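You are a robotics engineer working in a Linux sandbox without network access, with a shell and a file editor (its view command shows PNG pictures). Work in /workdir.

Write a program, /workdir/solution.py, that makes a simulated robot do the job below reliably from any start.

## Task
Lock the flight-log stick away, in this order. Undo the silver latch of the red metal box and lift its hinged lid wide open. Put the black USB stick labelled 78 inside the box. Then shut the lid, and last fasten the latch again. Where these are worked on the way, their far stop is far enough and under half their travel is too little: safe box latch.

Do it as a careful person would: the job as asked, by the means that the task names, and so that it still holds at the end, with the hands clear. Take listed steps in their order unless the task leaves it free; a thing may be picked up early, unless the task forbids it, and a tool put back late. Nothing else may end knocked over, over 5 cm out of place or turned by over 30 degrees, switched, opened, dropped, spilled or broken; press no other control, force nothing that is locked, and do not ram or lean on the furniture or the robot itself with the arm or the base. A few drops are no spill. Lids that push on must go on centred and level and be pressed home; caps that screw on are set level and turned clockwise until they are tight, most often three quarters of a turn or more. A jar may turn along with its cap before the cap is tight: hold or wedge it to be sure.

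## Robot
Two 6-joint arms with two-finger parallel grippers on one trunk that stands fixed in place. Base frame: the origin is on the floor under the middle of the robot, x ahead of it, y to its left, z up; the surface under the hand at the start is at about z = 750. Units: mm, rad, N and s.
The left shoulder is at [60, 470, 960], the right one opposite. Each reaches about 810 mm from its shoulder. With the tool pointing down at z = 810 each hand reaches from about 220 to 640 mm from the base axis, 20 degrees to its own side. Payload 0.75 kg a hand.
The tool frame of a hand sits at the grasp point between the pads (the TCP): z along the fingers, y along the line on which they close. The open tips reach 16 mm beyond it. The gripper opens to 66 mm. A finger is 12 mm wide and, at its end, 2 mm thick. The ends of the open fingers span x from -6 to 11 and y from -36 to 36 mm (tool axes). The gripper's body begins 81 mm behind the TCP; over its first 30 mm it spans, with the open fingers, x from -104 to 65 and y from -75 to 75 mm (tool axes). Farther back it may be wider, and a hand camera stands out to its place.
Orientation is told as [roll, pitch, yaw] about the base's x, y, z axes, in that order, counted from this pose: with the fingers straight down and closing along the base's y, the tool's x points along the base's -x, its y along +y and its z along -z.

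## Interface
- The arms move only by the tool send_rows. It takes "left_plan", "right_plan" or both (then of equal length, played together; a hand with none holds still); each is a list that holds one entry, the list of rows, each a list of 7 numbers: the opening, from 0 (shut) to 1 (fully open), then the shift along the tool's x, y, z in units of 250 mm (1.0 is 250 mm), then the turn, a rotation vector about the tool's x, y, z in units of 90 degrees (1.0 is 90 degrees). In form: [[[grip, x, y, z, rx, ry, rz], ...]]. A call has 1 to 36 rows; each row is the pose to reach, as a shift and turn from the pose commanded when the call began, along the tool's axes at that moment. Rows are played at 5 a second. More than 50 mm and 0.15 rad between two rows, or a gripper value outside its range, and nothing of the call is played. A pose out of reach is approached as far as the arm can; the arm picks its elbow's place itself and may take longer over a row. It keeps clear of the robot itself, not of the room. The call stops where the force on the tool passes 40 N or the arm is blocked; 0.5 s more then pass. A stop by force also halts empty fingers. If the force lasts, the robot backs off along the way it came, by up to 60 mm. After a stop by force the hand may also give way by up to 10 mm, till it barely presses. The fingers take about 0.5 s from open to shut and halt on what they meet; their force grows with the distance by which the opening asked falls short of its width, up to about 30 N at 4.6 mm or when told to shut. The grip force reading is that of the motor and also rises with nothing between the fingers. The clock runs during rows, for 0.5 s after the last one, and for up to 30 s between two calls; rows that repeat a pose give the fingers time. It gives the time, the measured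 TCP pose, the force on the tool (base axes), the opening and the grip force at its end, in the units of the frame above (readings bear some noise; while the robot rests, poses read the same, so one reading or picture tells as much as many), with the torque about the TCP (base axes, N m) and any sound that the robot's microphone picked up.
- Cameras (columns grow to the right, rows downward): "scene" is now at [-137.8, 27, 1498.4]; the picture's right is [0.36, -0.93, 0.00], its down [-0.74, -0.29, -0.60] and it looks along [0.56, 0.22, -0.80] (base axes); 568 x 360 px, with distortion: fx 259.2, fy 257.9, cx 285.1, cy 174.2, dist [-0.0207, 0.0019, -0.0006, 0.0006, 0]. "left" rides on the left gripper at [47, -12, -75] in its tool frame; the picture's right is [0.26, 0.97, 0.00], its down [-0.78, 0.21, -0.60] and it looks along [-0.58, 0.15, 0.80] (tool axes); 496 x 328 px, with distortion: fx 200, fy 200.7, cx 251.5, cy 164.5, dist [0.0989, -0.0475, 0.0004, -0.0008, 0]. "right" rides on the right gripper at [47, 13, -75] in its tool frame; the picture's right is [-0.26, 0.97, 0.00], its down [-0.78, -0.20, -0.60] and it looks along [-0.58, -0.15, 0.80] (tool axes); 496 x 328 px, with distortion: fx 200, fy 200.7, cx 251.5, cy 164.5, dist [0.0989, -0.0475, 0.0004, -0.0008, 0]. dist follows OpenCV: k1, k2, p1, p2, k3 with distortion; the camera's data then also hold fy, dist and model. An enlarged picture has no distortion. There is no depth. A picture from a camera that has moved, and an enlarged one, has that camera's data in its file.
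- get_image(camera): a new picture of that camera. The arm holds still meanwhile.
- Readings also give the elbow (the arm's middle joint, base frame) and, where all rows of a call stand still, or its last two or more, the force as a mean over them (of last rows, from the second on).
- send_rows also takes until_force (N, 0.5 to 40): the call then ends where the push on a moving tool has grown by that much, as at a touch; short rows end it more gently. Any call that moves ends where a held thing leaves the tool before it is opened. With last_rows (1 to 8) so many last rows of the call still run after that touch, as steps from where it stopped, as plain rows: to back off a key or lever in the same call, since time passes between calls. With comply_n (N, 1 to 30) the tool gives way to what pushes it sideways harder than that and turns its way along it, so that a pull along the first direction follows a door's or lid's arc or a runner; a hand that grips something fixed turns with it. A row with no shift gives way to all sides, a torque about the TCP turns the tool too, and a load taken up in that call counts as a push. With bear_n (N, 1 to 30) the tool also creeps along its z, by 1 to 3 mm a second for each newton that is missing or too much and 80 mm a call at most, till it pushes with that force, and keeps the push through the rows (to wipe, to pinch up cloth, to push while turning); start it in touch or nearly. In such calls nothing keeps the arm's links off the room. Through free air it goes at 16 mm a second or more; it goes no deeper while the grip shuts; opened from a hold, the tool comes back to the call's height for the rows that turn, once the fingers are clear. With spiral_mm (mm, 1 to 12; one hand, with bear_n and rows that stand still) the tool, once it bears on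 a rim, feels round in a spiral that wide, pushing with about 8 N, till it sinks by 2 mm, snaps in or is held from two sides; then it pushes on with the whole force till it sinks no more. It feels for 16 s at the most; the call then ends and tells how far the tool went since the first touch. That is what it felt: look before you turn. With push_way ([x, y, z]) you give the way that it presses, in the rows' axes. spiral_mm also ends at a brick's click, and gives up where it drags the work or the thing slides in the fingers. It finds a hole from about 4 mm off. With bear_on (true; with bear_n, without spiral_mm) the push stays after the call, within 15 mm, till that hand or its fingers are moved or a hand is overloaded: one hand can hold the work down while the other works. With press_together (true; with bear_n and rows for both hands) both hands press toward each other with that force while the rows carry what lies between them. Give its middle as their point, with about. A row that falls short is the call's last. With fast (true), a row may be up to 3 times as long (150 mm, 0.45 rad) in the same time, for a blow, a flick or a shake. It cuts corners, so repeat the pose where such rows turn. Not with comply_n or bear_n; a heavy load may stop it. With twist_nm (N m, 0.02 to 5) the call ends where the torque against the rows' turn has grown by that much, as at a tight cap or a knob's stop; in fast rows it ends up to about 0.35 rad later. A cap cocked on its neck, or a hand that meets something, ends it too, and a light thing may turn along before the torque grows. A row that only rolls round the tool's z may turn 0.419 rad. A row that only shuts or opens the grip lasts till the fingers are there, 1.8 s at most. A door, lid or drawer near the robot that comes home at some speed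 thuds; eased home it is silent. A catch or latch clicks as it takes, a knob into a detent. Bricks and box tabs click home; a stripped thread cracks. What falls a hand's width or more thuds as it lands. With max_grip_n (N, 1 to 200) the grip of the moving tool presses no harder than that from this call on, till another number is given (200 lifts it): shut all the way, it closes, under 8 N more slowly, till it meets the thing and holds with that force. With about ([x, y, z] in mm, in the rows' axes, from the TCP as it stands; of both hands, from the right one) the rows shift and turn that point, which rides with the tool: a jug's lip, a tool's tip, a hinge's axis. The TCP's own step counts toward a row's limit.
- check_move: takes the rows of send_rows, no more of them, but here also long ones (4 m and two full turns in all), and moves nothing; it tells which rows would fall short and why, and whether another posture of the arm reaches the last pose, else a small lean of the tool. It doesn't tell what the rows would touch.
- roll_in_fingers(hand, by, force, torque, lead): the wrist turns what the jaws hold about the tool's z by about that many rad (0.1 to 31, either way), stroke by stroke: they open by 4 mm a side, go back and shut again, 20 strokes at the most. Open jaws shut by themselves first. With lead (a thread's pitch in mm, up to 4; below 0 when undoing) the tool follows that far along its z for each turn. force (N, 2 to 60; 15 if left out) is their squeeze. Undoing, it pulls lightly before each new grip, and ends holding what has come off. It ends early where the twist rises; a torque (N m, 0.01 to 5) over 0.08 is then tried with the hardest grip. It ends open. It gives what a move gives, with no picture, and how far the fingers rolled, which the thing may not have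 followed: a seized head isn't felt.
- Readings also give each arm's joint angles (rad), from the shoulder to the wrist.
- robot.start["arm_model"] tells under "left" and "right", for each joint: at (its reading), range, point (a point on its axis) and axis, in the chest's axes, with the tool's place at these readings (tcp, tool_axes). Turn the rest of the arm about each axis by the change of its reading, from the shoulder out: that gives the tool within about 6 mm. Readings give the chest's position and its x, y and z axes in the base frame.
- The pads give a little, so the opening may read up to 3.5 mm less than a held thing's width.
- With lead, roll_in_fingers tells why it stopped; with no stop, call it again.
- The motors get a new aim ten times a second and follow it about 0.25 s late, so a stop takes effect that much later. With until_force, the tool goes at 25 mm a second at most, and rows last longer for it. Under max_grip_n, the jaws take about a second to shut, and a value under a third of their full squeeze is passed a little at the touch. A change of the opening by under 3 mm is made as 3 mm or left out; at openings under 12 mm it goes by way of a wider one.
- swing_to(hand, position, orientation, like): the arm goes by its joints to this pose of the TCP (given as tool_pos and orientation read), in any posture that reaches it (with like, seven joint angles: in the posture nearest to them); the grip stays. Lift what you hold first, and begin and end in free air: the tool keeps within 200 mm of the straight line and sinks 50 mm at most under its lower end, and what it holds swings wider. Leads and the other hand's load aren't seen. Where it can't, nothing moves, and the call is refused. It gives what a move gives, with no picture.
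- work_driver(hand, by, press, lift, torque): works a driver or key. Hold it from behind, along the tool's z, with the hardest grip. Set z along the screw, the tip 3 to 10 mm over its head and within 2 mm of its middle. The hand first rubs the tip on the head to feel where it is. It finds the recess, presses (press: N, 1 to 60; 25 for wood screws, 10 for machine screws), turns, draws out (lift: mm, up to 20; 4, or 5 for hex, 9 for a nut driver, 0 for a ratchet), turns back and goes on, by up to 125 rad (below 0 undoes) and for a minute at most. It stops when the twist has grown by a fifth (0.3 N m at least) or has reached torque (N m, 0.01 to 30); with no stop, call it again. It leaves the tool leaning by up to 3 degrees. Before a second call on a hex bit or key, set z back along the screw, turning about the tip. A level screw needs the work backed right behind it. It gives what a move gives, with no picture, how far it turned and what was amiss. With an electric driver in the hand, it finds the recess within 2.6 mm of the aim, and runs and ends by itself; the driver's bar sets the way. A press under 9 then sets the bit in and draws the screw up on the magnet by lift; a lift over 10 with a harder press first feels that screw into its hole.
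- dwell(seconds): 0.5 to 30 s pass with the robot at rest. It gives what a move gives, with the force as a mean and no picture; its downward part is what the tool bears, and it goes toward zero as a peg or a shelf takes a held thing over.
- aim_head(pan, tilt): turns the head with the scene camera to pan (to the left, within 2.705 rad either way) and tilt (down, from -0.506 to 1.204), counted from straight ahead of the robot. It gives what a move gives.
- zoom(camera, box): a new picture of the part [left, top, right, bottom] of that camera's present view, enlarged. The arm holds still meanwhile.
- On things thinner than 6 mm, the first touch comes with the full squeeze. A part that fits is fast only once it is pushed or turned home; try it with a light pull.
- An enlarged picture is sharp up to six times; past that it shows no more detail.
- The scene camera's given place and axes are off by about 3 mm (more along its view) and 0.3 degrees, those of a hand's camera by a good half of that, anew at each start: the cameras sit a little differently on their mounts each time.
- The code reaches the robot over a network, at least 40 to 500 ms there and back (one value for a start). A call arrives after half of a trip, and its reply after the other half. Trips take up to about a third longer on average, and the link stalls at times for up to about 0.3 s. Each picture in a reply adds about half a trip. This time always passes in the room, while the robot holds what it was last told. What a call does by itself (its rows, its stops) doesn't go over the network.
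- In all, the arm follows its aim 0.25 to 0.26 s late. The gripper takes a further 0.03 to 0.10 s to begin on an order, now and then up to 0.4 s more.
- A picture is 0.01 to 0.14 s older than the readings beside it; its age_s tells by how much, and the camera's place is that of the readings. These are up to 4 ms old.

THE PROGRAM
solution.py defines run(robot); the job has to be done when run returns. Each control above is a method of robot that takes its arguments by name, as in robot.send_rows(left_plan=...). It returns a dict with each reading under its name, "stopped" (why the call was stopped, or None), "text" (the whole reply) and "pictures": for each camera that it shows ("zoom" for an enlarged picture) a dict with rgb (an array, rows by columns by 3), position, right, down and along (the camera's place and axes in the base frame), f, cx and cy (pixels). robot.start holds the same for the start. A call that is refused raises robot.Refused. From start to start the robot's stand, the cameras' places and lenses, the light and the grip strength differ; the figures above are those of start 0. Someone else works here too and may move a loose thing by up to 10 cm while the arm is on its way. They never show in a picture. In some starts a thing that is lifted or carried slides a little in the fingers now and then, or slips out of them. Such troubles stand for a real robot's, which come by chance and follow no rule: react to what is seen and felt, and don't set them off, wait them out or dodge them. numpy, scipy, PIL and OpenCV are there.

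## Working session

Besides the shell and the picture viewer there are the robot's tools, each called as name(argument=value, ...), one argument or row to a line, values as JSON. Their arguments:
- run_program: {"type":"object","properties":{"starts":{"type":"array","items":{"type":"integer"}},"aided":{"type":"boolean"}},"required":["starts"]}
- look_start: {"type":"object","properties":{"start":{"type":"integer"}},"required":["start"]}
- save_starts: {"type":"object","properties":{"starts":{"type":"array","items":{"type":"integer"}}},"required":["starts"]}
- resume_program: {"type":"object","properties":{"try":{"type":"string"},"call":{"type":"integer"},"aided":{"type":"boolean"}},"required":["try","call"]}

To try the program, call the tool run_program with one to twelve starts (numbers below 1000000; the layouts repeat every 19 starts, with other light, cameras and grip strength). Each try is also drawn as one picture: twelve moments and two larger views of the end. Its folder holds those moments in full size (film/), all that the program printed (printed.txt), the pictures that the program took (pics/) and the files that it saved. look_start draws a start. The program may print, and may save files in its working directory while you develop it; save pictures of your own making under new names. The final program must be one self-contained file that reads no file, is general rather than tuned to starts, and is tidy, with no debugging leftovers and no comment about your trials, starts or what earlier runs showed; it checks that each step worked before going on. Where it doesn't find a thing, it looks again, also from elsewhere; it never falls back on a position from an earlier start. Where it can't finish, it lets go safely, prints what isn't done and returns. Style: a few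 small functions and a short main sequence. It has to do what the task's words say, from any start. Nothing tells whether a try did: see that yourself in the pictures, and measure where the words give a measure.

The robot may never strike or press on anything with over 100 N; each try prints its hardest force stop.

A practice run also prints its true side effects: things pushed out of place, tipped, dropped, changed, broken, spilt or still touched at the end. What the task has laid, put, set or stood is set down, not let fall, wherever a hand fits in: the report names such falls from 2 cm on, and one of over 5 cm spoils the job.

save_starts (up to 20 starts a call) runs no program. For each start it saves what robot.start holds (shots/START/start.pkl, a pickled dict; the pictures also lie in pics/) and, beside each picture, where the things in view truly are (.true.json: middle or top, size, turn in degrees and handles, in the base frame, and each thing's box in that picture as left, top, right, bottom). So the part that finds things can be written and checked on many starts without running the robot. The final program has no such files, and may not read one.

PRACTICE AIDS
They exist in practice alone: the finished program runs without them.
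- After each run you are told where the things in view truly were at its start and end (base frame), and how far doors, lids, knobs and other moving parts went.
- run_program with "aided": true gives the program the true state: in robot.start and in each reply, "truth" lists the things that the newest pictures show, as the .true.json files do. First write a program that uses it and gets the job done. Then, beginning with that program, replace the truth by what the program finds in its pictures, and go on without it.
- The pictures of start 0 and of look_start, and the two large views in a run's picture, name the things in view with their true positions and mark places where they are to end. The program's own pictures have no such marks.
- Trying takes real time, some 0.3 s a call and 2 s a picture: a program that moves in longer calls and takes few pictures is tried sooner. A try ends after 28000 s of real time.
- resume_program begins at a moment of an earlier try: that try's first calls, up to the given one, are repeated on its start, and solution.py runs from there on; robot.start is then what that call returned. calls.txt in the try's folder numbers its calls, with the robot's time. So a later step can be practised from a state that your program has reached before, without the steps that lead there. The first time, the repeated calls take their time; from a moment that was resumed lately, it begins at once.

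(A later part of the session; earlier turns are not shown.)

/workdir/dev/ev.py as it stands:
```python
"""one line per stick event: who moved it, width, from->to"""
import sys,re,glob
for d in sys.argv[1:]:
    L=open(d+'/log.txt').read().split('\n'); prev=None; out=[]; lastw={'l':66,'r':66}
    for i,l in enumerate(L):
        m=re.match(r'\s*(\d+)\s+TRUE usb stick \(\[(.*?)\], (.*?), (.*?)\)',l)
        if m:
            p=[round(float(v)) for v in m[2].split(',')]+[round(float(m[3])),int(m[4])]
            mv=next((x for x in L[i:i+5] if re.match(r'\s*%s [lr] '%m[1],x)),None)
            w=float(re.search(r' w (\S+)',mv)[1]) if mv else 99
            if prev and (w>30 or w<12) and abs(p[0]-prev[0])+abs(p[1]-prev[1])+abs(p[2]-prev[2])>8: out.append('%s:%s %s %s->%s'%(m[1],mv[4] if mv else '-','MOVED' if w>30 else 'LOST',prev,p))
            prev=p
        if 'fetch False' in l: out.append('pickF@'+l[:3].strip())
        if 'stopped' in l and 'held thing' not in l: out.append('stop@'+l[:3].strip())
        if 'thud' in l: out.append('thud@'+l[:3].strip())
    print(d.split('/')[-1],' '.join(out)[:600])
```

```bash
cd /workdir; cat dev/main.py
```

```text
"""Lock the flight-log stick away: unlatch and open the red box, put the stick in, shut and latch the box.

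Poses are 4 x 4 matrices in the base frame; lengths are in mm and angles in degrees.
"""
import contextlib
import itertools

import cv2
import numpy as np
from numpy.linalg import inv, norm
from scipy.ndimage import map_coordinates
from scipy.optimize import least_squares
from scipy.spatial.transform import Rotation

TABLE = 750.0

# The box in its own frame: origin in the middle of the rim, x towards the hinge, z up.
BODY = np.array([[-85, -140, -100], [85, 140, 0]])
LID = np.array([[-87, -142, 0], [87, 142, 3]])
HINGE, LID_OPEN, HANDLE = (88, 0, 0), 100, (-79, 12, 33)
LATCH, LATCH_OPEN = (-98, -90, 5), -90

# The stick in its own frame: origin in the middle of the top of its body, x towards the plug, z up.
STICK_THICKNESS = 9
LABEL = np.array([[2, -7, 0], [22, -7, 0], [22, 7, 0], [2, 7, 0]])

JOINT_LAG = np.array([0.002, 0.007, 0, 0.0065, 0, 0.0025, 0])  # rad by which friction holds each joint back
RIGHT_SHOULDER = np.array([60, -470, 960])
OPEN = 66  # widest opening of the fingers


class Failed(Exception):
    """A step of the job could not be done."""


# ---------------------------------------------------------------- poses

def shift(x=0, y=0, z=0):
    pose = np.eye(4)
    pose[:3, 3] = x, y, z
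    return pose


def turn(x=0, y=0, z=0, about=(0, 0, 0)):
    pose = np.eye(4)
    pose[:3, :3] = Rotation.from_rotvec(np.radians([x, y, z])).as_matrix()
    return shift(*about) @ pose @ shift(*np.negative(about))


def apply(pose, points):
    return np.asarray(points, float) @ pose[:3, :3].T + pose[:3, 3]


def place(pose):
    return pose[:3, 3]


def angles(pose):
    return np.degrees(Rotation.from_matrix(pose[:3, :3]).as_rotvec())


def bearing(pose):
    return np.degrees(np.arctan2(pose[1, 0], pose[0, 0]))


def gap(a, b):
    """Shift and turn that lead from pose a to pose b."""
    return np.r_[place(b) - place(a), angles(b @ inv(a))]


def nudge(pose, by):
    """The shift and turn `by`, taken about the origin of `pose`, as a motion of the base frame."""
    return shift(*by[:3]) @ turn(*by[3:], about=place(pose))


DOWN = turn(y=180)
REST = {'left': shift(250, 420, 1120) @ DOWN, 'right': shift(280, -450, 1120) @ DOWN}


# ---------------------------------------------------------------- seeing

class Picture:
    def __init__(self, reply, motion=np.eye(4)):
        data, = reply['pictures'].values()
        self.rgb, self.focal = data['rgb'], data['f']
        self.lens = (np.array([[data['f'], 0, data['cx']], [0, data.get('fy', data['f']), data['cy']], [0, 0, 1.]]),
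                     np.array(data.get('dist', np.zeros(5)), float))
        axes = Rotation.from_matrix(np.c_[data['right'], data['down'], data['along']])
        self.pose = motion @ shift(*data['position']) @ turn(*np.degrees(axes.as_rotvec()))

    def rays(self, pixels):
        """Unit directions in the camera's axes."""
        flat = cv2.undistortPoints(np.reshape(pixels, (-1, 1, 2)).astype(float), *self.lens)[:, 0]
        rays = np.c_[flat, np.ones(len(flat))]
        return rays / norm(rays, axis=1, keepdims=True)

    def pixels(self, points):
        points = apply(inv(self.pose), np.reshape(points, (-1, 3)))
        pixels = cv2.projectPoints(points, np.zeros(3), np.zeros(3), *self.lens)[0][:, 0]
        pixels[norm(points[:, :2], axis=1) > 1.5 * points[:, 2]] = -9
        return pixels

    def colours(self, points):
        pixels = self.pixels(points).astype(np.float32).reshape(*points.shape[:2], 2)
        return cv2.remap(self.rgb, pixels, None, cv2.INTER_LINEAR).astype(np.float32)

    def plan(self, frame, width, height, scale):
        """View from straight above of the xy plane of `frame`, with `scale` pixels to the mm."""
        x, y = np.meshgrid(*[(np.arange(size * scale) + 0.5) / scale - size / 2 for size in (width, height)])
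        return self.colours(apply(frame, np.dstack([x, -y, 0 * x])))


def on_level(camera, rays, height):
    """Where rays of a camera meet the level plane at that height."""
    rays = rays @ camera[:3, :3].T
    return place(camera) + rays * (height - camera[2, 3]) / rays[:, 2:]


def enlarged(robot, camera, overview, point, times):
    size = np.array(overview.rgb.shape[1::-1])
    half = size / times / 2
    middle = np.clip(overview.pixels(point)[0], half, size - half)
    return robot.zoom(camera=camera, box=[int(v) for v in (*(middle - half), *(middle + half))])


def is_red(rgb):
    r, g, b = cv2.split(np.log(rgb + 4))
    return np.uint8(r - g - 0.7 * (g - b) > 0.27)


def red_outline(picture):
    """Rays to the edge of the large red patches, found to a fraction of a pixel."""
    rgb = picture.rgb.astype(np.float32)
    red = cv2.morphologyEx(is_red(cv2.GaussianBlur(rgb, (0, 0), 1)), cv2.MORPH_OPEN, np.ones((3, 3)))
    red = cv2.morphologyEx(red, cv2.MORPH_CLOSE, np.ones((9, 9)))
    patches = cv2.findContours(red, cv2.RETR_EXTERNAL, cv2.CHAIN_APPROX_NONE)[0]
    least = max(400, 0.15 * max(map(cv2.contourArea, patches), default=0))
    patches = [p[:, 0].astype(float) for p in patches if cv2.contourArea(p) >= least]
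    if not patches:
        return None
    edge = np.vstack(patches)[::2]
    across = np.vstack([np.roll(p, -3, 0) - np.roll(p, 3, 0) for p in patches])[::2, ::-1] * (-1, 1)
    across /= norm(across, axis=1, keepdims=True) + 1e-9
    probes = edge[:, None] + np.linspace(-3.5, 3.5, 15)[:, None] * across[:, None]
    colour = np.dstack([map_coordinates(c, probes.T[::-1], order=1, cval=np.nan).T for c in cv2.split(rgb)])
    inner, outer = colour[:, :2].mean(1, keepdims=True), colour[:, -2:].mean(1, keepdims=True)
    share = ((colour - outer) * (inner - outer)).sum(2) / (((inner - outer) ** 2).sum(2) + 1e-9)
    edge += across * (share.clip(-0.2, 1.2).mean(1, keepdims=True) - 0.5) * 7.5
    edge = edge[outer[:, 0, 0] > 0.5 * inner[:, 0, 0]]  # where the dark robot hides the box there is no true edge
    return picture.rays(edge) if len(edge) > 40 else None


CORNERS = np.array(list(itertools.product((0, 1), repeat=3)))
EDGES = np.array([(i, j) for i, j in itertools.combinations(range(8), 2) if abs(CORNERS[i] - CORNERS[j]).sum() == 1])


def outside(rays, pose, block):
    """The angle in rad by which each ray passes outside a block."""
    corners = apply(pose, block[CORNERS, [0, 1, 2]])
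    sides = np.cross(corners[EDGES[:, 0]], corners[EDGES[:, 1]])
    sides = np.vstack([sides, -sides]) / np.tile(norm(sides, axis=1), 2)[:, None]
    sides = sides[(sides @ corners.T).max(1) < 1e-6]
    return (rays @ sides.T).max(1, initial=-1)


def fit_outline(picture, model, spread):
    """Find the changes for which model(changes) = (camera, box, lid angle) explains the red outline.

    Returns them with the share of the outline that they explain.
    """
    rays, changes = red_outline(picture), np.zeros(len(spread))
    if rays is None:
        return changes, 0

    def miss(changes):
        camera, box, lid = model(changes)
        body = inv(camera) @ box
        return picture.focal * np.minimum(outside(rays, body, BODY), outside(rays, body @ turn(y=lid, about=HINGE), LID))

    def cost(changes, pixels):
        misses = miss(changes)
        weight = np.where(misses > 0, 2, -1)
        return np.r_[weight * np.sqrt(np.log1p((misses / weight / pixels) ** 2)), 2 * changes / spread]

    for pixels in (20, 8, 3, 1):
        changes = least_squares(cost, changes, x_scale=spread, max_nfev=15, args=(pixels,)).x
    return changes, np.mean(1 / (1 + miss(changes) ** 2))


def find_box(robot):
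    """The box's pose and the angle of its lid, from the scene camera."""
    for pan in (0.1, 0.5, -0.4):
        robot.aim_head(pan=pan, tilt=0.9)
        overview = Picture(robot.get_image(camera='scene'))
        rays = red_outline(overview)
        if rays is None:
            continue
        outline = on_level(overview.pose, rays, TABLE + 100)
        front = np.percentile(outline[:, 0], 5)
        box = shift(front + 135, np.median(outline[outline[:, 0] < front + 250, 1]), TABLE + 100)
        picture = Picture(enlarged(robot, 'scene', overview, apply(box, (0, 0, 30)), 2.2))
        lid = LID_OPEN
        for _ in range(2):
            changes, share = fit_outline(picture, lambda c: (picture.pose, box @ shift(*c[:2]) @ turn(z=c[2]), lid),
                                         np.array([50, 50, 20]))
            box = box @ shift(*changes[:2]) @ turn(z=changes[2])
            raised_lid = picture.plan(box @ turn(y=LID_OPEN, about=HINGE) @ shift(-15), 120, 260, 0.2)
            lid = LID_OPEN if is_red(raised_lid).mean() > 0.15 else 0
        if share > 0.3:
            return box, lid
    raise Failed('the red box was not found')


def latch_angle(picture, box):
    """The turn of the latch at which its tongue looks most like bare metal."""
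    tongue = np.array([(x, y, 4) for x in range(17, 28) for y in range(-7, 8)])
    turns = np.arange(LATCH_OPEN - 10, 11, 2)
    colours = picture.colours(np.array([apply(box @ shift(*LATCH) @ turn(z=a), tongue) for a in turns])) + 4
    return turns[np.log(colours[..., 0] / colours[..., 1]).mean(1).argmin()]


def labelled_face():
    """The white 78 on black at 10 pixels to the mm, and the place of its middle along the stick."""
    ring = np.array([(np.cos(a), np.sin(a)) for a in np.linspace(0, 2 * np.pi, 40)])
    seven = np.array([(41, 36), (109, 36), (107, 48), (88, 72), (72, 102), (63, 128), (60, 145)])
    strokes = [np.int32(s.round()) for s in (seven, ring * (29.5, 27) + (173, 59), ring * (34, 30) + (173, 115))]
    return cv2.polylines(np.zeros((180, 250), np.float32), strokes, False, 255, 17), 12


def blank_face():
    """The same for a stick that lies label down: a dark bar on a light ground."""
    return np.pad(np.zeros((220, 600), np.float32), 80, constant_values=255), 0


def find_face(picture, near, reach, face):
    """Rays to the corners of the label's place if that face of the stick shows within reach of the pose `near`."""
    drawing, middle = face()
    coarse, fine = (cv2.resize(drawing, None, fx=f, fy=f, interpolation=cv2.INTER_AREA) for f in (0.1, 0.4))
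    size, coarse = np.array(coarse.shape[::-1]), cv2.GaussianBlur(coarse, (0, 0), 0.8)
    plan = cv2.pyrDown(picture.plan(near, 2 * reach, 2 * reach, 2)[..., 0])
    grain = np.float32(np.indices(plan.shape).sum(0) % 2 * 12)  # keeps faint patterns from matching
    matches = []
    for angle in range(-180, 180, 10) if face is labelled_face else range(-90, 90, 10):
        turned = cv2.warpAffine(plan, cv2.getRotationMatrix2D((reach - 0.5, reach - 0.5), -angle, 1), plan.shape)
        _, score, _, corner = cv2.minMaxLoc(cv2.matchTemplate(turned + grain, coarse, cv2.TM_CCOEFF_NORMED))
        matches.append((score, angle, *(corner + size / 2 - reach) * (1, -1)))
    score, angle, x, y = max(matches)
    frame = near @ turn(z=angle) @ shift(x, y)
    try:
        likeness, warp = cv2.findTransformECC(
            cv2.GaussianBlur(fine, (0, 0), 1.5), picture.plan(frame, *size + 10, 4)[..., 0],
            np.float32([[1, 0, 20], [0, 1, 20]]), cv2.MOTION_AFFINE if face is labelled_face else cv2.MOTION_EUCLIDEAN,
            (3, 60, 1e-5), None, 5)
    except cv2.error:
        return None
    if score < 0.7 or likeness < 0.8:
        return None
    corners = ((LABEL[:, :2] - (middle, 0)) * (4, -4) + 2 * size - 0.5) @ warp[:, :2].T + warp[:, 2] - 2 * size - 19.5
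    return picture.rays(picture.pixels(apply(frame, np.c_[corners / (4, -4), np.zeros(4)])))


def stick_pose(camera, rays, height):
    corners = on_level(camera, rays, height)
    along = corners[1] + corners[2] - corners[0] - corners[3]
    return shift(*corners.mean(0)) @ turn(z=np.degrees(np.arctan2(along[1], along[0]))) @ shift(*-LABEL.mean(0))


# ---------------------------------------------------------------- moving

class Hand:
    """One arm. `error` is the shift and turn from where its motors read to where the tool truly is."""

    def __init__(self, robot, side):
        self.robot, self.side, Hand.reply = robot, side, robot.start
        self.opening, self.error, self.lead, self.joint_ways = OPEN, np.zeros(6), np.zeros(6), np.zeros(7)

    def read(self, name):
        return np.array(self.reply[f'{self.side}_{name}'])

    def pose(self):
        axes = Rotation.from_euler('xyz', self.read('orientation'))
        reading = shift(*self.read('tool_pos')) @ turn(*np.degrees(axes.as_rotvec())) @ DOWN
        return nudge(reading, self.error) @ reading

    def jacobian(self, joints):
        model, pose, points, axes = self.robot.start['arm_model'][self.side], np.eye(4), [], []
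        for point, axis, change in zip(model['point'], np.array(model['axis']), joints - model['at']):
            points.append(apply(pose, point))
            axes.append(pose[:3, :3] @ axis)
            pose = pose @ turn(*np.degrees(axis * change), about=point)
        return np.c_[np.cross(axes, apply(pose, model['tcp']) - points), np.degrees(axes)].T

    def lag(self, jacobian):
        """The shift and turn by which friction and, at the shoulder, the arm's weight hold the tool back."""
        lag, reach = JOINT_LAG * self.joint_ways, norm(jacobian[:3, 0])
        lag[1] += 0.009 + 2.5e-5 * reach * (self.joint_ways[1] - 2)
        return jacobian @ lag

    def play(self, path, **options):
        """Pass through the poses, leading each joint by its lag. False if the robot stopped on the way."""
        start = last = self.pose()
        joints, rows = self.read('joint angles'), []
        jacobian, tool_axes = self.jacobian(joints), (turn(*-self.error[3:]) @ start)[:3, :3]
        for pose in path:
            step = np.linalg.pinv(jacobian) @ gap(last, pose)
            self.joint_ways = np.clip(self.joint_ways + np.clip(step / 0.0025, -1, 1), -1, 1)
            joints, last = joints + step, pose
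            jacobian = self.jacobian(joints)
            change = gap(start, pose) + self.lag(jacobian) - self.lead
            rows.append([self.opening / OPEN, *change[:3] @ tool_axes / 250, *change[3:] @ start[:3, :3] / 90])
        Hand.reply = self.robot.send_rows(**{f'{self.side}_plan': [np.array(rows).tolist()]}, **options)
        self.lead = np.zeros(6) if self.reply['stopped'] else self.lag(jacobian)
        return not self.reply['stopped']

    def move(self, goal, within=None, step=22):
        """Go straight to a pose and, given a tolerance, settle there. False if something was in the way."""
        for _ in range(4):
            start = self.pose()
            way = gap(start, goal)
            count = int(max(1, norm(way[:3]) / step, norm(way[3:]) / 5.5)) + 1
            if not self.play([nudge(start, way * k / count) @ start for k in range(1, min(count, 36) + 1)]):
                return False
            miss = norm(gap(self.pose(), goal)[:3])
            if count <= 36 and (within is None or miss < within or miss > 20):
                break
        return within is None or miss < within + 4
< truncated lines 328-389 >
... sweep = goal - angle + 6 * np.sign(goal - angle)
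                hand.move(turn(z=sweep, about=place(hand.pose())) @ hand.pose())
            hand.fingers(20)
        hand.move(shift(z=60) @ hand.pose())


def handle_grasp(box, lid):
    """The tool on the lid's handle, leaning towards its shoulder and away from the lid's edge."""
    bar = apply(turn(y=lid, about=HINGE), HANDLE)
    return box @ shift(*bar) @ turn(y=lid / 10) @ turn(x=-25) @ turn(z=-90) @ DOWN @ shift(z=-4)


def set_lid(hand, goal):
    box, lid = find_box(hand.robot)
    for _ in range(4):
        grasp = handle_grasp(box, lid)
        hand.opening = 26
        hand.move(shift(z=max(0, grasp[2, 3] + 70 - hand.pose()[2, 3])) @ hand.pose())
        hand.move(shift(z=70) @ grasp)
        if hand.move(shift(z=30) @ grasp, within=3) and hand.move(grasp, within=3, step=12):
            holding = 1.5 < hand.fingers(0) < 9
            play = shift(*gap(grasp, hand.pose())[:3])
            end = goal if goal else -2.5  # in shutting, the lid is pressed lightly home
            eased = np.interp(range(1, 53), (0, 4, 26, 52), (0, 0.08, 0.87, 1))
            for part in np.array_split(lid + (end - lid) * eased, 4):
                holding = holding and hand.play([play @ handle_grasp(box, a) for a in part]) and hand.width() > 1.5
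            hand.fingers(20)
        hand.move(shift(z=75) @ hand.pose(), within=8)
        hand.move(shift(*apply(box, LATCH)[:2], max(hand.pose()[2, 3], box[2, 3] + 150)) @ DOWN)
        hand.rest()
        if find_box(hand.robot)[1] == goal:
            return
        box, lid, _ = face_box(hand)
    raise Failed('the lid could not be moved')


# ---------------------------------------------------------------- the stick

# Blocks, each given by two corners, that hold the hand (tool axes) and what stands in its way.
FINGERS = [((-6 - d / 3, -35 - d / 2.8, 16 - d), (6 + d / 3, 35 + d / 2.8, 16 - d)) for d in range(0, 73, 12)]
HAND = FINGERS + [((-22, -76, -102), (22, 76, -81)), ((-108, -22, -135), (0, 22, -97)),  # rails, housing
                  ((20, 3, -95), (53, 26, -72)), ((53, 3, -88), (65, 26, -82)),  # camera
                  ((-35, -35, -240), (35, 35, -135))]  # wrist
ROBOT_BASE = ((-500, -700, 790), (181, 700, 818))
DRONE = shift(270, -270, -100) @ turn(z=-45)
SCREENS = (shift(318, -448, -57) @ turn(y=17), [((-12, -75, -40), (8, 75, 44)), ((-12, -190, -40), (8, 48, 134))])
SURROUNDINGS = [  # frames as seen from the box, with their blocks
    SCREENS,
    (shift(), [((-87, -142, -100), (87, 142, 0)), ((-110, -120, -20), (-85, -80, 23)),  # box, latch
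               ((83, -142, 0), (120, 142, 175)), ((40, -236, -45), (290, -195, 5))]),  # lid, arm of the drone
    (DRONE, [((0, 0, 50), (74, 90, 95)), ((27, -15, 58), (42, 0, 72)),  # computer, plug
             ((25, -10, 95), (74, 90, 190)), ((33, -42, 126), (70, 0, 160)),  # body, transmitter
             ((46, -75, 124), (62, -42, 146)),  # socket of the aerial
             ((-230, -164, 50), (-163, -97, 135)), ((-204, -138, 135), (-189, -123, 161))]),  # motor, shaft
    (DRONE @ shift(55, -42, 34) @ turn(z=135) @ turn(y=-15), [((-5, -12, -4), (60, 2, 4))]),  # strut
    (DRONE @ shift(53, -70, 142) @ turn(x=31, y=-4), [((-6, -8, -5), (6, 8, 190)), ((-28, -28, 188), (28, 28, 244))])]  # aerial
HANDOVER = shift(282, -178, TABLE + 70) @ turn(z=127)  # the stick's pose where both hands reach it


def tool_at(tips, yaw, lean):
    """The tool with its fingertips at that place; a positive lean raises the side with the camera."""
    return shift(*tips) @ turn(z=yaw) @ turn(y=lean) @ DOWN @ shift(z=-16)


def surface(block):
    """Points all over the faces of a block."""
    low, high = np.array(block)
    points = np.array(list(itertools.product(*map(np.linspace, low, high, np.ceil((high - low) / 14).astype(int) + 1))))
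    return points[((points == low) | (points == high)).any(1)]


def clearance(points, block):
    """The least distance from a block, below zero inside it, of each row of points."""
    beyond = np.maximum(block[0] - points, points - block[1]).T.copy()
    return (norm(beyond.clip(0), axis=0) + beyond.max(0).clip(None, 0)).min(0)


def gate(grasp, desk):
    """The pose in the open, low on the robot's side of the desk, from which the right hand comes in."""
    return shift(*apply(desk, (-20, -470, 50)) - place(grasp)) @ grasp


def short_of(grasp):
    """The pose from which the fingers slide level into a grasp."""
    return shift(*-45 * grasp[:2, 2] / norm(grasp[:2, 2]), 8) @ grasp


def looks(start, grasp):
    """The poses on the way from `start` to a grasp at which the hand's camera, tipped up, checks the aim."""
    last = shift(z=22) @ short_of(grasp) @ turn(y=8, about=(0, 0, 16))
    way = place(start) - place(last)
    return [shift(*way / norm(way) * back) @ last for back in (50, 25, 0)]


def grasps(stick):
    """Grasps of either end of the stick, each with a cost.

    Off centre, one finger passes close by a corner and swings the stick in as it shuts.
    """
    for end, skew, lean in itertools.product((1, -1), range(-60, 61, 6), (42, 38, 26)):
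        yaw = (bearing(stick) + skew + 90 * end + 270) % 360 - 180
        cost = 0.3 * abs(lean - 38)
        if abs(skew) < 40:
            tips = apply(stick, (end * (0.2 * abs(skew) - 13), 0, 4 - STICK_THICKNESS))
            yield tool_at(tips, yaw, lean), cost + 0.1 * abs(skew)
        side = np.sign(skew)
        corner = apply(stick, (-30 * end, 10 * end * side, 4 - STICK_THICKNESS))
        for overlap in (12, 6) if skew else ():
            tips = corner + apply(turn(z=yaw), (-overlap, side * (OPEN / 2 - 5), 0))
            yield tool_at(tips, yaw, lean), cost + 17 - overlap + 0.15 * abs(skew - 20 * side)


def best_grasp(stick, desk, tried):
    """The grasp that leaves the right hand most room, other than those that were tried."""
    def merit(candidate):
        grasp, cost = candidate
        wrist, yaw = apply(grasp, (0, 0, -200)) - RIGHT_SHOULDER, bearing(grasp @ DOWN)
        if not np.degrees(np.arctan2(wrist[1], wrist[0])) - 170 < yaw < 100:
            return -np.inf  # beyond the range of the last joint
        stops = [grasp, short_of(grasp), looks(gate(grasp, desk), grasp)[-1], gate(grasp, desk)]
        way_back = [a + (b - a) * k for a, b in zip(stops, stops[1:]) for k in np.arange(0, 1, 12 / norm(b - a))[:12]]
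        points = np.array([apply(pose, hand) for pose in way_back])
        rooms = np.array([clearance(apply(inv(frame), points), block) for frame, block in obstacles])
        room = rooms.min(0)
        if rooms[:len(SCREENS[1])].min() < 0 or room[4:].min() < -4:
            return -np.inf  # the screens tip over at a touch; other things may be met only in the last, slow slide
        cost += 8 * max(np.flatnonzero(room < 0), default=0) + 2 * max(0, 6 - room.min())
        cost += 0.3 * max(0, norm(wrist) - 555) + 8 * sum(norm(gap(grasp, old)) < 10 for old in tried)
        return min(16, room.min()) - cost

    obstacles = [(desk @ frame, block) for frame, blocks in SURROUNDINGS for block in blocks] + [(shift(), ROBOT_BASE)]
    hand = np.vstack([surface(block) for block in HAND])
    best = max(grasps(stick), key=merit)
    if merit(best) == -np.inf:
        raise Failed('the stick lies where the hand cannot get at it')
    return best[0]


def true_up(hand, stick, sightings):
    """Correct the hand's error so that all its sightings of the label agree with the stick's pose."""
    label = apply(stick, LABEL)

    def cost(error):
        terms = [(error - hand.error) / np.repeat([12, 4], 3)]
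        for age, (tool, camera, rays) in enumerate(reversed(sightings)):
            miss = (on_level(nudge(tool, error) @ camera, rays, stick[2, 3]) - label)[:, :2]
            terms += [miss.mean(0) / (0.5 + 0.5 * age), (miss - miss.mean(0)).ravel() / (0.3 + 0.2 * age)]
        return np.concatenate(terms)

    hand.error = least_squares(cost, hand.error).x


def close_in(hand, way, stick, face):
    """Follow the way look by look. Returns how often the stick was seen, or None if it has moved or the way is barred."""
    hand.opening, sightings = OPEN, []
    for pose in way:
        if not hand.move(pose, within=3):
            return None
        picture, reading = hand.picture(place(stick)), shift(*hand.read('tool_pos'))
        rays = find_face(picture, stick, 110, face)
        if rays is not None:
            if norm(gap(stick, stick_pose(picture.pose, rays, stick[2, 3]))) > (16 if sightings else 33):
                return None
            sightings.append((reading, inv(nudge(reading, hand.error)) @ picture.pose, rays))
            true_up(hand, stick, sightings)
    return len(sightings)


def fetch(right, stick, face, desk, tried):
    """Grip the stick where it lies. True if the hand has it."""
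    grasp = best_grasp(stick, desk, tried)
    start = gate(grasp, desk)
    right.opening = OPEN
    right.move(start)
    seen = close_in(right, looks(start, grasp), stick, face)
    stays_put = any(norm(gap(grasp, old)[:3]) < 30 for old in tried)
    if (seen or seen == 0 and stays_put) and right.move(short_of(grasp), within=3, step=10):
        for _ in range(3):
            if right.move(grasp, step=6):
                break
        if norm(gap(right.pose(), grasp)[:2]) < 13:
            right.bear_down(2)
            right.fingers(0, force=14)
        if not right.has_stick():
            right.fingers(OPEN)
        right.move(short_of(right.pose()), step=10)
        if right.has_stick():
            return True
    tried.append(grasp)
    if norm(gap(right.pose(), grasp)[:3]) < 58:
        right.move(looks(start, grasp)[-1])
    right.move(start)
    return False


def carry(hand, way):
    """Take the stick through the poses. False if something was in the way or the stick was lost."""
    return all(hand.has_stick() and hand.move(pose, within=4, step=20) for pose in way) and hand.has_stick()


def let_go(hand):
    """Lay down the stick if the hand has it, then open the fingers and draw back."""
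    for _ in range(3):
        if hand.has_stick():
            hand.move(shift(z=min(0, TABLE + 25 - hand.pose()[2, 3])) @ hand.pose(), step=10)
            hand.bear_down(2)
    hand.fingers(36)
    hand.move(shift(z=8) @ hand.pose() @ shift(z=-35), step=15)


def hand_over(right, left, stick, face):
    """Pass the stick, which the right hand has just gripped, to the left. True if the left has it."""
    yaw, lean = bearing(HANDOVER) - 180, np.degrees(np.arccos(-right.pose()[2, 2]))
    give, take = tool_at(apply(HANDOVER, (-13, 0, -5)), yaw, lean), tool_at(apply(HANDOVER, (18, 0, -12)), yaw, -34)
    plug_ahead = right.pose()[:3, 2] @ stick[:3, 0] > 0
    lifted, clear, error_at_box = right.pose() @ shift(z=-30), take @ shift(z=-110), left.error
    if carry(right, [lifted, shift(60, -90, -10) @ give, give]):
        close_in(left, [take @ shift(z=-back) for back in (108, 73, 38)], HANDOVER @ turn(z=0 if plug_ahead else 180), labelled_face)
        if right.has_stick() and left.move(take, within=2, step=10):
            left.fingers(0, force=14)
        if left.has_stick():
            right.fingers(40)
            right.move(right.pose() @ shift(z=-50))
        else:
            left.opening = OPEN
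            left.move(clear)
    left.error = error_at_box
    if right.has_stick():
        let_go(right)
    right.move(shift(30, -90, 50) @ right.pose())
    return left.has_stick()


def put_in(left, box):
    """Lay the stick on the middle of the box's floor."""
    floor = tool_at(apply(box, (-6, 0, -94)), bearing(box) - 90, 0)
    above = shift(z=145) @ floor
    if carry(left, [shift(-15, 30, 70) @ left.pose(), shift(-45, -160) @ above, above, shift(z=40) @ floor]):
        left.move(floor, step=5)
        left.opening = 36
    let_go(left)


def find_stick(left, right, desk, last):
    """The stick's pose and upper face, looked for from where it was last outwards, by one camera after the other."""
    spots = [shift(x, y, TABLE + 2 + STICK_THICKNESS) for x in (560, 230) for y in (-130, 170, -430, 470)]
    if last is not None:
        spots = [shift(*place(last)[:2], spots[0][2, 3]), *sorted(spots, key=lambda spot: norm(gap(spot, last)[:3]))]
    for hand, stand in ((None, None), (right, tool_at((270, -150, TABLE + 150), 0, 30)),
                        (left, tool_at(apply(desk, (-90, -70, 130)), 0, 0)),
                        (right, tool_at(apply(desk, (110, -370, 20)), -115, 38))):
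        left.rest()
        right.rest()
        if hand:
            hand.opening = OPEN
            hand.move(shift(-100, 0, 20) @ stand)
            hand.move(stand)
        overview = None if hand else Picture(left.robot.get_image(camera='scene'))
        for spot in spots:
            if hand and norm(gap(stand, spot)[:3]) > 330:
                continue
            picture = hand.picture(place(spot)) if hand else Picture(enlarged(left.robot, 'scene', overview, place(spot), 4.5))
            for face in (labelled_face, blank_face)[:1 if last is None else 2]:
                rays = find_face(picture, spot, 260, face)
                if rays is not None:
                    return stick_pose(picture.pose, rays, spot[2, 3]), face
        if hand:
            hand.move(shift(-100, 0, 20) @ stand)
    raise Failed('the stick was not found')


def stow_stick(left, right, desk):
    """The right hand fetches the stick and passes it to the left, which can reach the floor of the box."""
    stick, tried = None, []
    for _ in range(14):
        stick, face = find_stick(left, right, desk, stick)
        box, _ = find_box(left.robot)
        if (abs(apply(inv(box), place(stick))[:2]) < BODY[1, :2]).all():
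            return
        left.rest()
        if fetch(right, stick, face, desk, tried):
            passed, stick = hand_over(right, left, stick, face), HANDOVER
            if passed:
                put_in(left, box)
                stick = box
    raise Failed('the stick could not be put into the box')


def withdraw(hand):
    """Let go of whatever the hand holds and take it out of the way."""
    with contextlib.suppress(hand.robot.Refused):
        if hand.opening == 0:
            let_go(hand)
        hand.rest()


def run(robot):
    left, right = Hand(robot, 'left'), Hand(robot, 'right')
    steps = [('undo the latch', lambda: set_latch(left, LATCH_OPEN)),
             ('open the lid', lambda: set_lid(left, LID_OPEN)),
             ('put the stick in the box', lambda: stow_stick(left, right, desk)),
             ('shut the lid', lambda: set_lid(left, 0)),
             ('fasten the latch', lambda: set_latch(left, 0))]
    try:
        right.rest()
        desk = shift(*place(find_box(robot)[0]))
        while steps:
            steps[0][1]()
            del steps[0]
    except (Failed, robot.Refused) as trouble:
        print(f'Stopped: {trouble}. Not done: {", ".join(name for name, _ in steps)}.')
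    withdraw(left)
    withdraw(right)
```

```bash
cd /workdir; cat dev/dbg.py; python3 dev/ev.py runs/032_*
```

```text
# ======== development logging (not part of the solution)
import pickle as _pk, builtins as _b, time as _t
np.set_printoptions(suppress=True,linewidth=220,precision=1)
_lf=open('log.txt','w'); _S={'n':0,'log':[],'truth':{},'t':0}
def _p(*a): _b.print('%3d'%_S['n'],*a,file=_lf,flush=True)
class _Logged:
    def __init__(s,robot): s._r=robot; s.start=robot.start; s.Refused=robot.Refused; _S['log'].append(('start',{},robot.start))
    def __getattr__(s,n):
        f=getattr(s._r,n)
        def g(**kw):
            r=f(**kw); _S['n']+=1; _S['log'].append((n,kw,r))
            for t in r.get('truth',[]):
                if t['name'] in ('usb stick','battery safe box','safe box latch','safe box lid') and 'centre' in t:
                    v=round(t['now']) if 'now' in t else (t['centre'],t['yaw'],t['tilt'])
                    if _S['truth'].get(t['name'])!=v: _S['truth'][t['name']]=v; _p('      TRUE',t['name'],v)
            return r
        return g
def _wrap(name,show):
    f=globals()[name]
    def g(*a,**k):
        t=_t.process_time(); r=f(*a,**k); _p('   ',name,*show(r,*a,**k),'(%.1fs)'%(_t.process_time()-t)); return r
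    globals()[name]=g
def _P(T): return None if T is None else np.r_[place(T),bearing(T)]
_play=Hand.play
def _play2(s,path,**k):
    r=_play(s,path,**k); P=s.pose(); e=gap(path[-1],P)
    extra=[l for l in s.reply['text'].split('\n') if l.startswith('heard')]
    _p(s.side[0],s.reply['t'],'n%d'%len(path),place(P).round(),'e',e[:3],'%.1f'%norm(e[3:]),'F',s.read('wrist_force').round().astype(int),'w',s.width(),(s.reply['stopped'] or '')[:110],*extra); return r
Hand.play=_play2
_wrap('find_box',lambda r,*a:(_P(r[0]),'lid %.1f'%r[1]))
_fit=fit_outline
def fit_outline(p,m,s):
    r=_fit(p,m,s)
    _p('    fit',r[0],'%.2f'%r[1])
    return r
_wrap('latch_angle',lambda r,*a:(r,))
_wrap('find_face',lambda r,p,near,reach,face:(face.__name__[:3],None if r is None else _P(stick_pose(p.pose,r,near[2,3])),))
_wrap('true_up',lambda r,h,*a:(h.error,))
_wrap('face_box',lambda r,h,*a:(h.error,))
for _n in ('fetch','close_in','hand_over','carry'): _wrap(_n,lambda r,*a:(r,))
_wrap('best_grasp',lambda r,st,*a:(apply(r,(0,0,16)),'in stick',apply(inv(st)@r,(0,0,16)),'head %.0f lean %.0f'%(bearing(r@DOWN)+180,np.degrees(np.arccos(-r[2,2])))))
_run=run
def run(robot):
    robot=_Logged(robot)
    try: (globals().get('_main') or _run)(robot)
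    finally: _pk.dump(_S['log'],open('log.pkl','wb'))
032_start10 
032_start14 99:l MOVED [316, 152, 766, 1, 104]->[316, 153, 758, 1, 90]
032_start16 
032_start19 65:r MOVED [594, -155, 758, -4, 90]->[598, -145, 758, -4, 90] 66:- MOVED [598, -145, 758, -4, 90]->[614, -101, 758, -4, 90] 67:- MOVED [614, -101, 758, -4, 90]->[618, -90, 758, -4, 90] pickF@75 thud@168
032_start20 
032_start3 105:l MOVED [365, 153, 767, 1, 105]->[365, 154, 758, 1, 90]
032_start4 
032_start6 101:l MOVED [368, 151, 766, 1, 103]->[368, 152, 758, 1, 90]
```

```bash
cd /workdir; sed -n 325,392p dev/main.py; for r in runs/032_*; do echo $r; grep "TRUE usb" $r/log.txt | tail -1; grep "TRUE battery" $r/log.txt | tail -1; done
```

```text
                break
        return within is None or miss < within + 4

    def bear_down(self, force, path=()):
        """Feel down for what lies under the fingers, then pass through the poses while pressing on it."""
        return self.play([self.pose()] * 5 + list(path), bear_n=force, push_way=(-self.pose()[2, :3]).tolist())

    def fingers(self, opening, force=22):
        """Open or shut the fingers and return the width that they come to."""
        self.opening = opening
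        self.play([self.pose()] * 3, max_grip_n=force)
        return self.width()

    def width(self):
        return float(self.read('gripper_width'))

    def has_stick(self):
        return self.opening == 0 and 7.5 < self.width() < 26

    def picture(self, point=None):
        """What the hand's camera sees, enlarged about a point if one is given."""
        motion = nudge(shift(*self.read('tool_pos')), self.error)
        picture = Picture(self.robot.get_image(camera=self.side), motion)
        return picture if point is None else Picture(enlarged(self.robot, self.side, picture, point, 2), motion)

    def rest(self):
        if self.pose()[2, 3] < TABLE + 170:
            self.move(shift(z=TABLE + 190 - self.pose()[2, 3]) @ self.pose())
        if norm(gap(self.pose(), REST[self.side])) > 25:
            self.move(REST[self.side])


# ---------------------------------------------------------------- the box

def face_box(hand):
    """Bring the hand over the latch and true it up by the box's outline. Returns the box, lid and latch angles."""
    hand.opening = OPEN
    for _ in range(4):
        box, lid = find_box(hand.robot)
        for height in (150, 70):
            hand.move(box @ shift(*LATCH) @ shift(z=height) @ DOWN, within=3)
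            picture, tool = hand.picture(), hand.pose()
            changes, share = fit_outline(picture, lambda c: (nudge(tool, c) @ picture.pose, box, lid),
                                         np.repeat([10, 6], 3))
            if share < 0.35 or norm(changes[:3]) > height / 6:
                break
            hand.error = hand.error + changes
        else:
            return box, lid, latch_angle(hand.picture(apply(box, LATCH)), box)
    raise Failed('the hand could not make out the box')


def set_latch(hand, goal):
    for tries_left in range(3, -1, -1):
        box, lid, angle = face_box(hand)
        if abs(angle - goal) <= 12:
            return
        if not tries_left:
            raise Failed('the latch could not be turned')
        knob = box @ shift(*LATCH) @ turn(z=angle) @ shift(z=25) @ DOWN
        hand.opening = 26
        if hand.move(shift(z=22) @ knob, within=1.5) and hand.move(knob, within=1.5, step=10):
            if 1.5 < hand.fingers(0) < 9:
                sweep = goal - angle + 6 * np.sign(goal - angle)
                hand.move(turn(z=sweep, about=place(hand.pose())) @ hand.pose())
            hand.fingers(20)
        hand.move(shift(z=60) @ hand.pose())

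runs/032_start10
150       TRUE usb stick ([314.0, 154.0, 758.0], -1.0, 90)
150       TRUE battery safe box ([307.0, 172.0, 802.0], -90.0, 0)
runs/032_start14
143       TRUE usb stick ([318.0, 152.0, 758.0], 1.0, 90)
119       TRUE battery safe box ([311.0, 168.0, 802.0], -90.0, 0)
runs/032_start16
142       TRUE usb stick ([311.0, 156.0, 758.0], -2.0, 90)
142       TRUE battery safe box ([307.0, 173.0, 802.0], -92.0, 0)
runs/032_start19
192       TRUE usb stick ([369.0, 153.0, 758.0], 2.0, 90)
193       TRUE battery safe box ([362.0, 171.0, 802.0], -90.0, 0)
runs/032_start20
153       TRUE usb stick ([321.0, 209.0, 758.0], -1.0, 90)
154       TRUE battery safe box ([311.0, 222.0, 802.0], -91.0, 0)
runs/032_start3
151       TRUE usb stick ([365.0, 151.0, 758.0], 1.0, 90)
129       TRUE battery safe box ([359.0, 168.0, 802.0], -89.0, 0)
runs/032_start4
145       TRUE usb stick ([319.0, 203.0, 758.0], 0.0, 90)
145       TRUE battery safe box ([311.0, 221.0, 802.0], -90.0, 0)
runs/032_start6
148       TRUE usb stick ([369.0, 148.0, 758.0], 2.0, 90)
148       TRUE battery safe box ([360.0, 166.0, 802.0], -89.0, 0)
```

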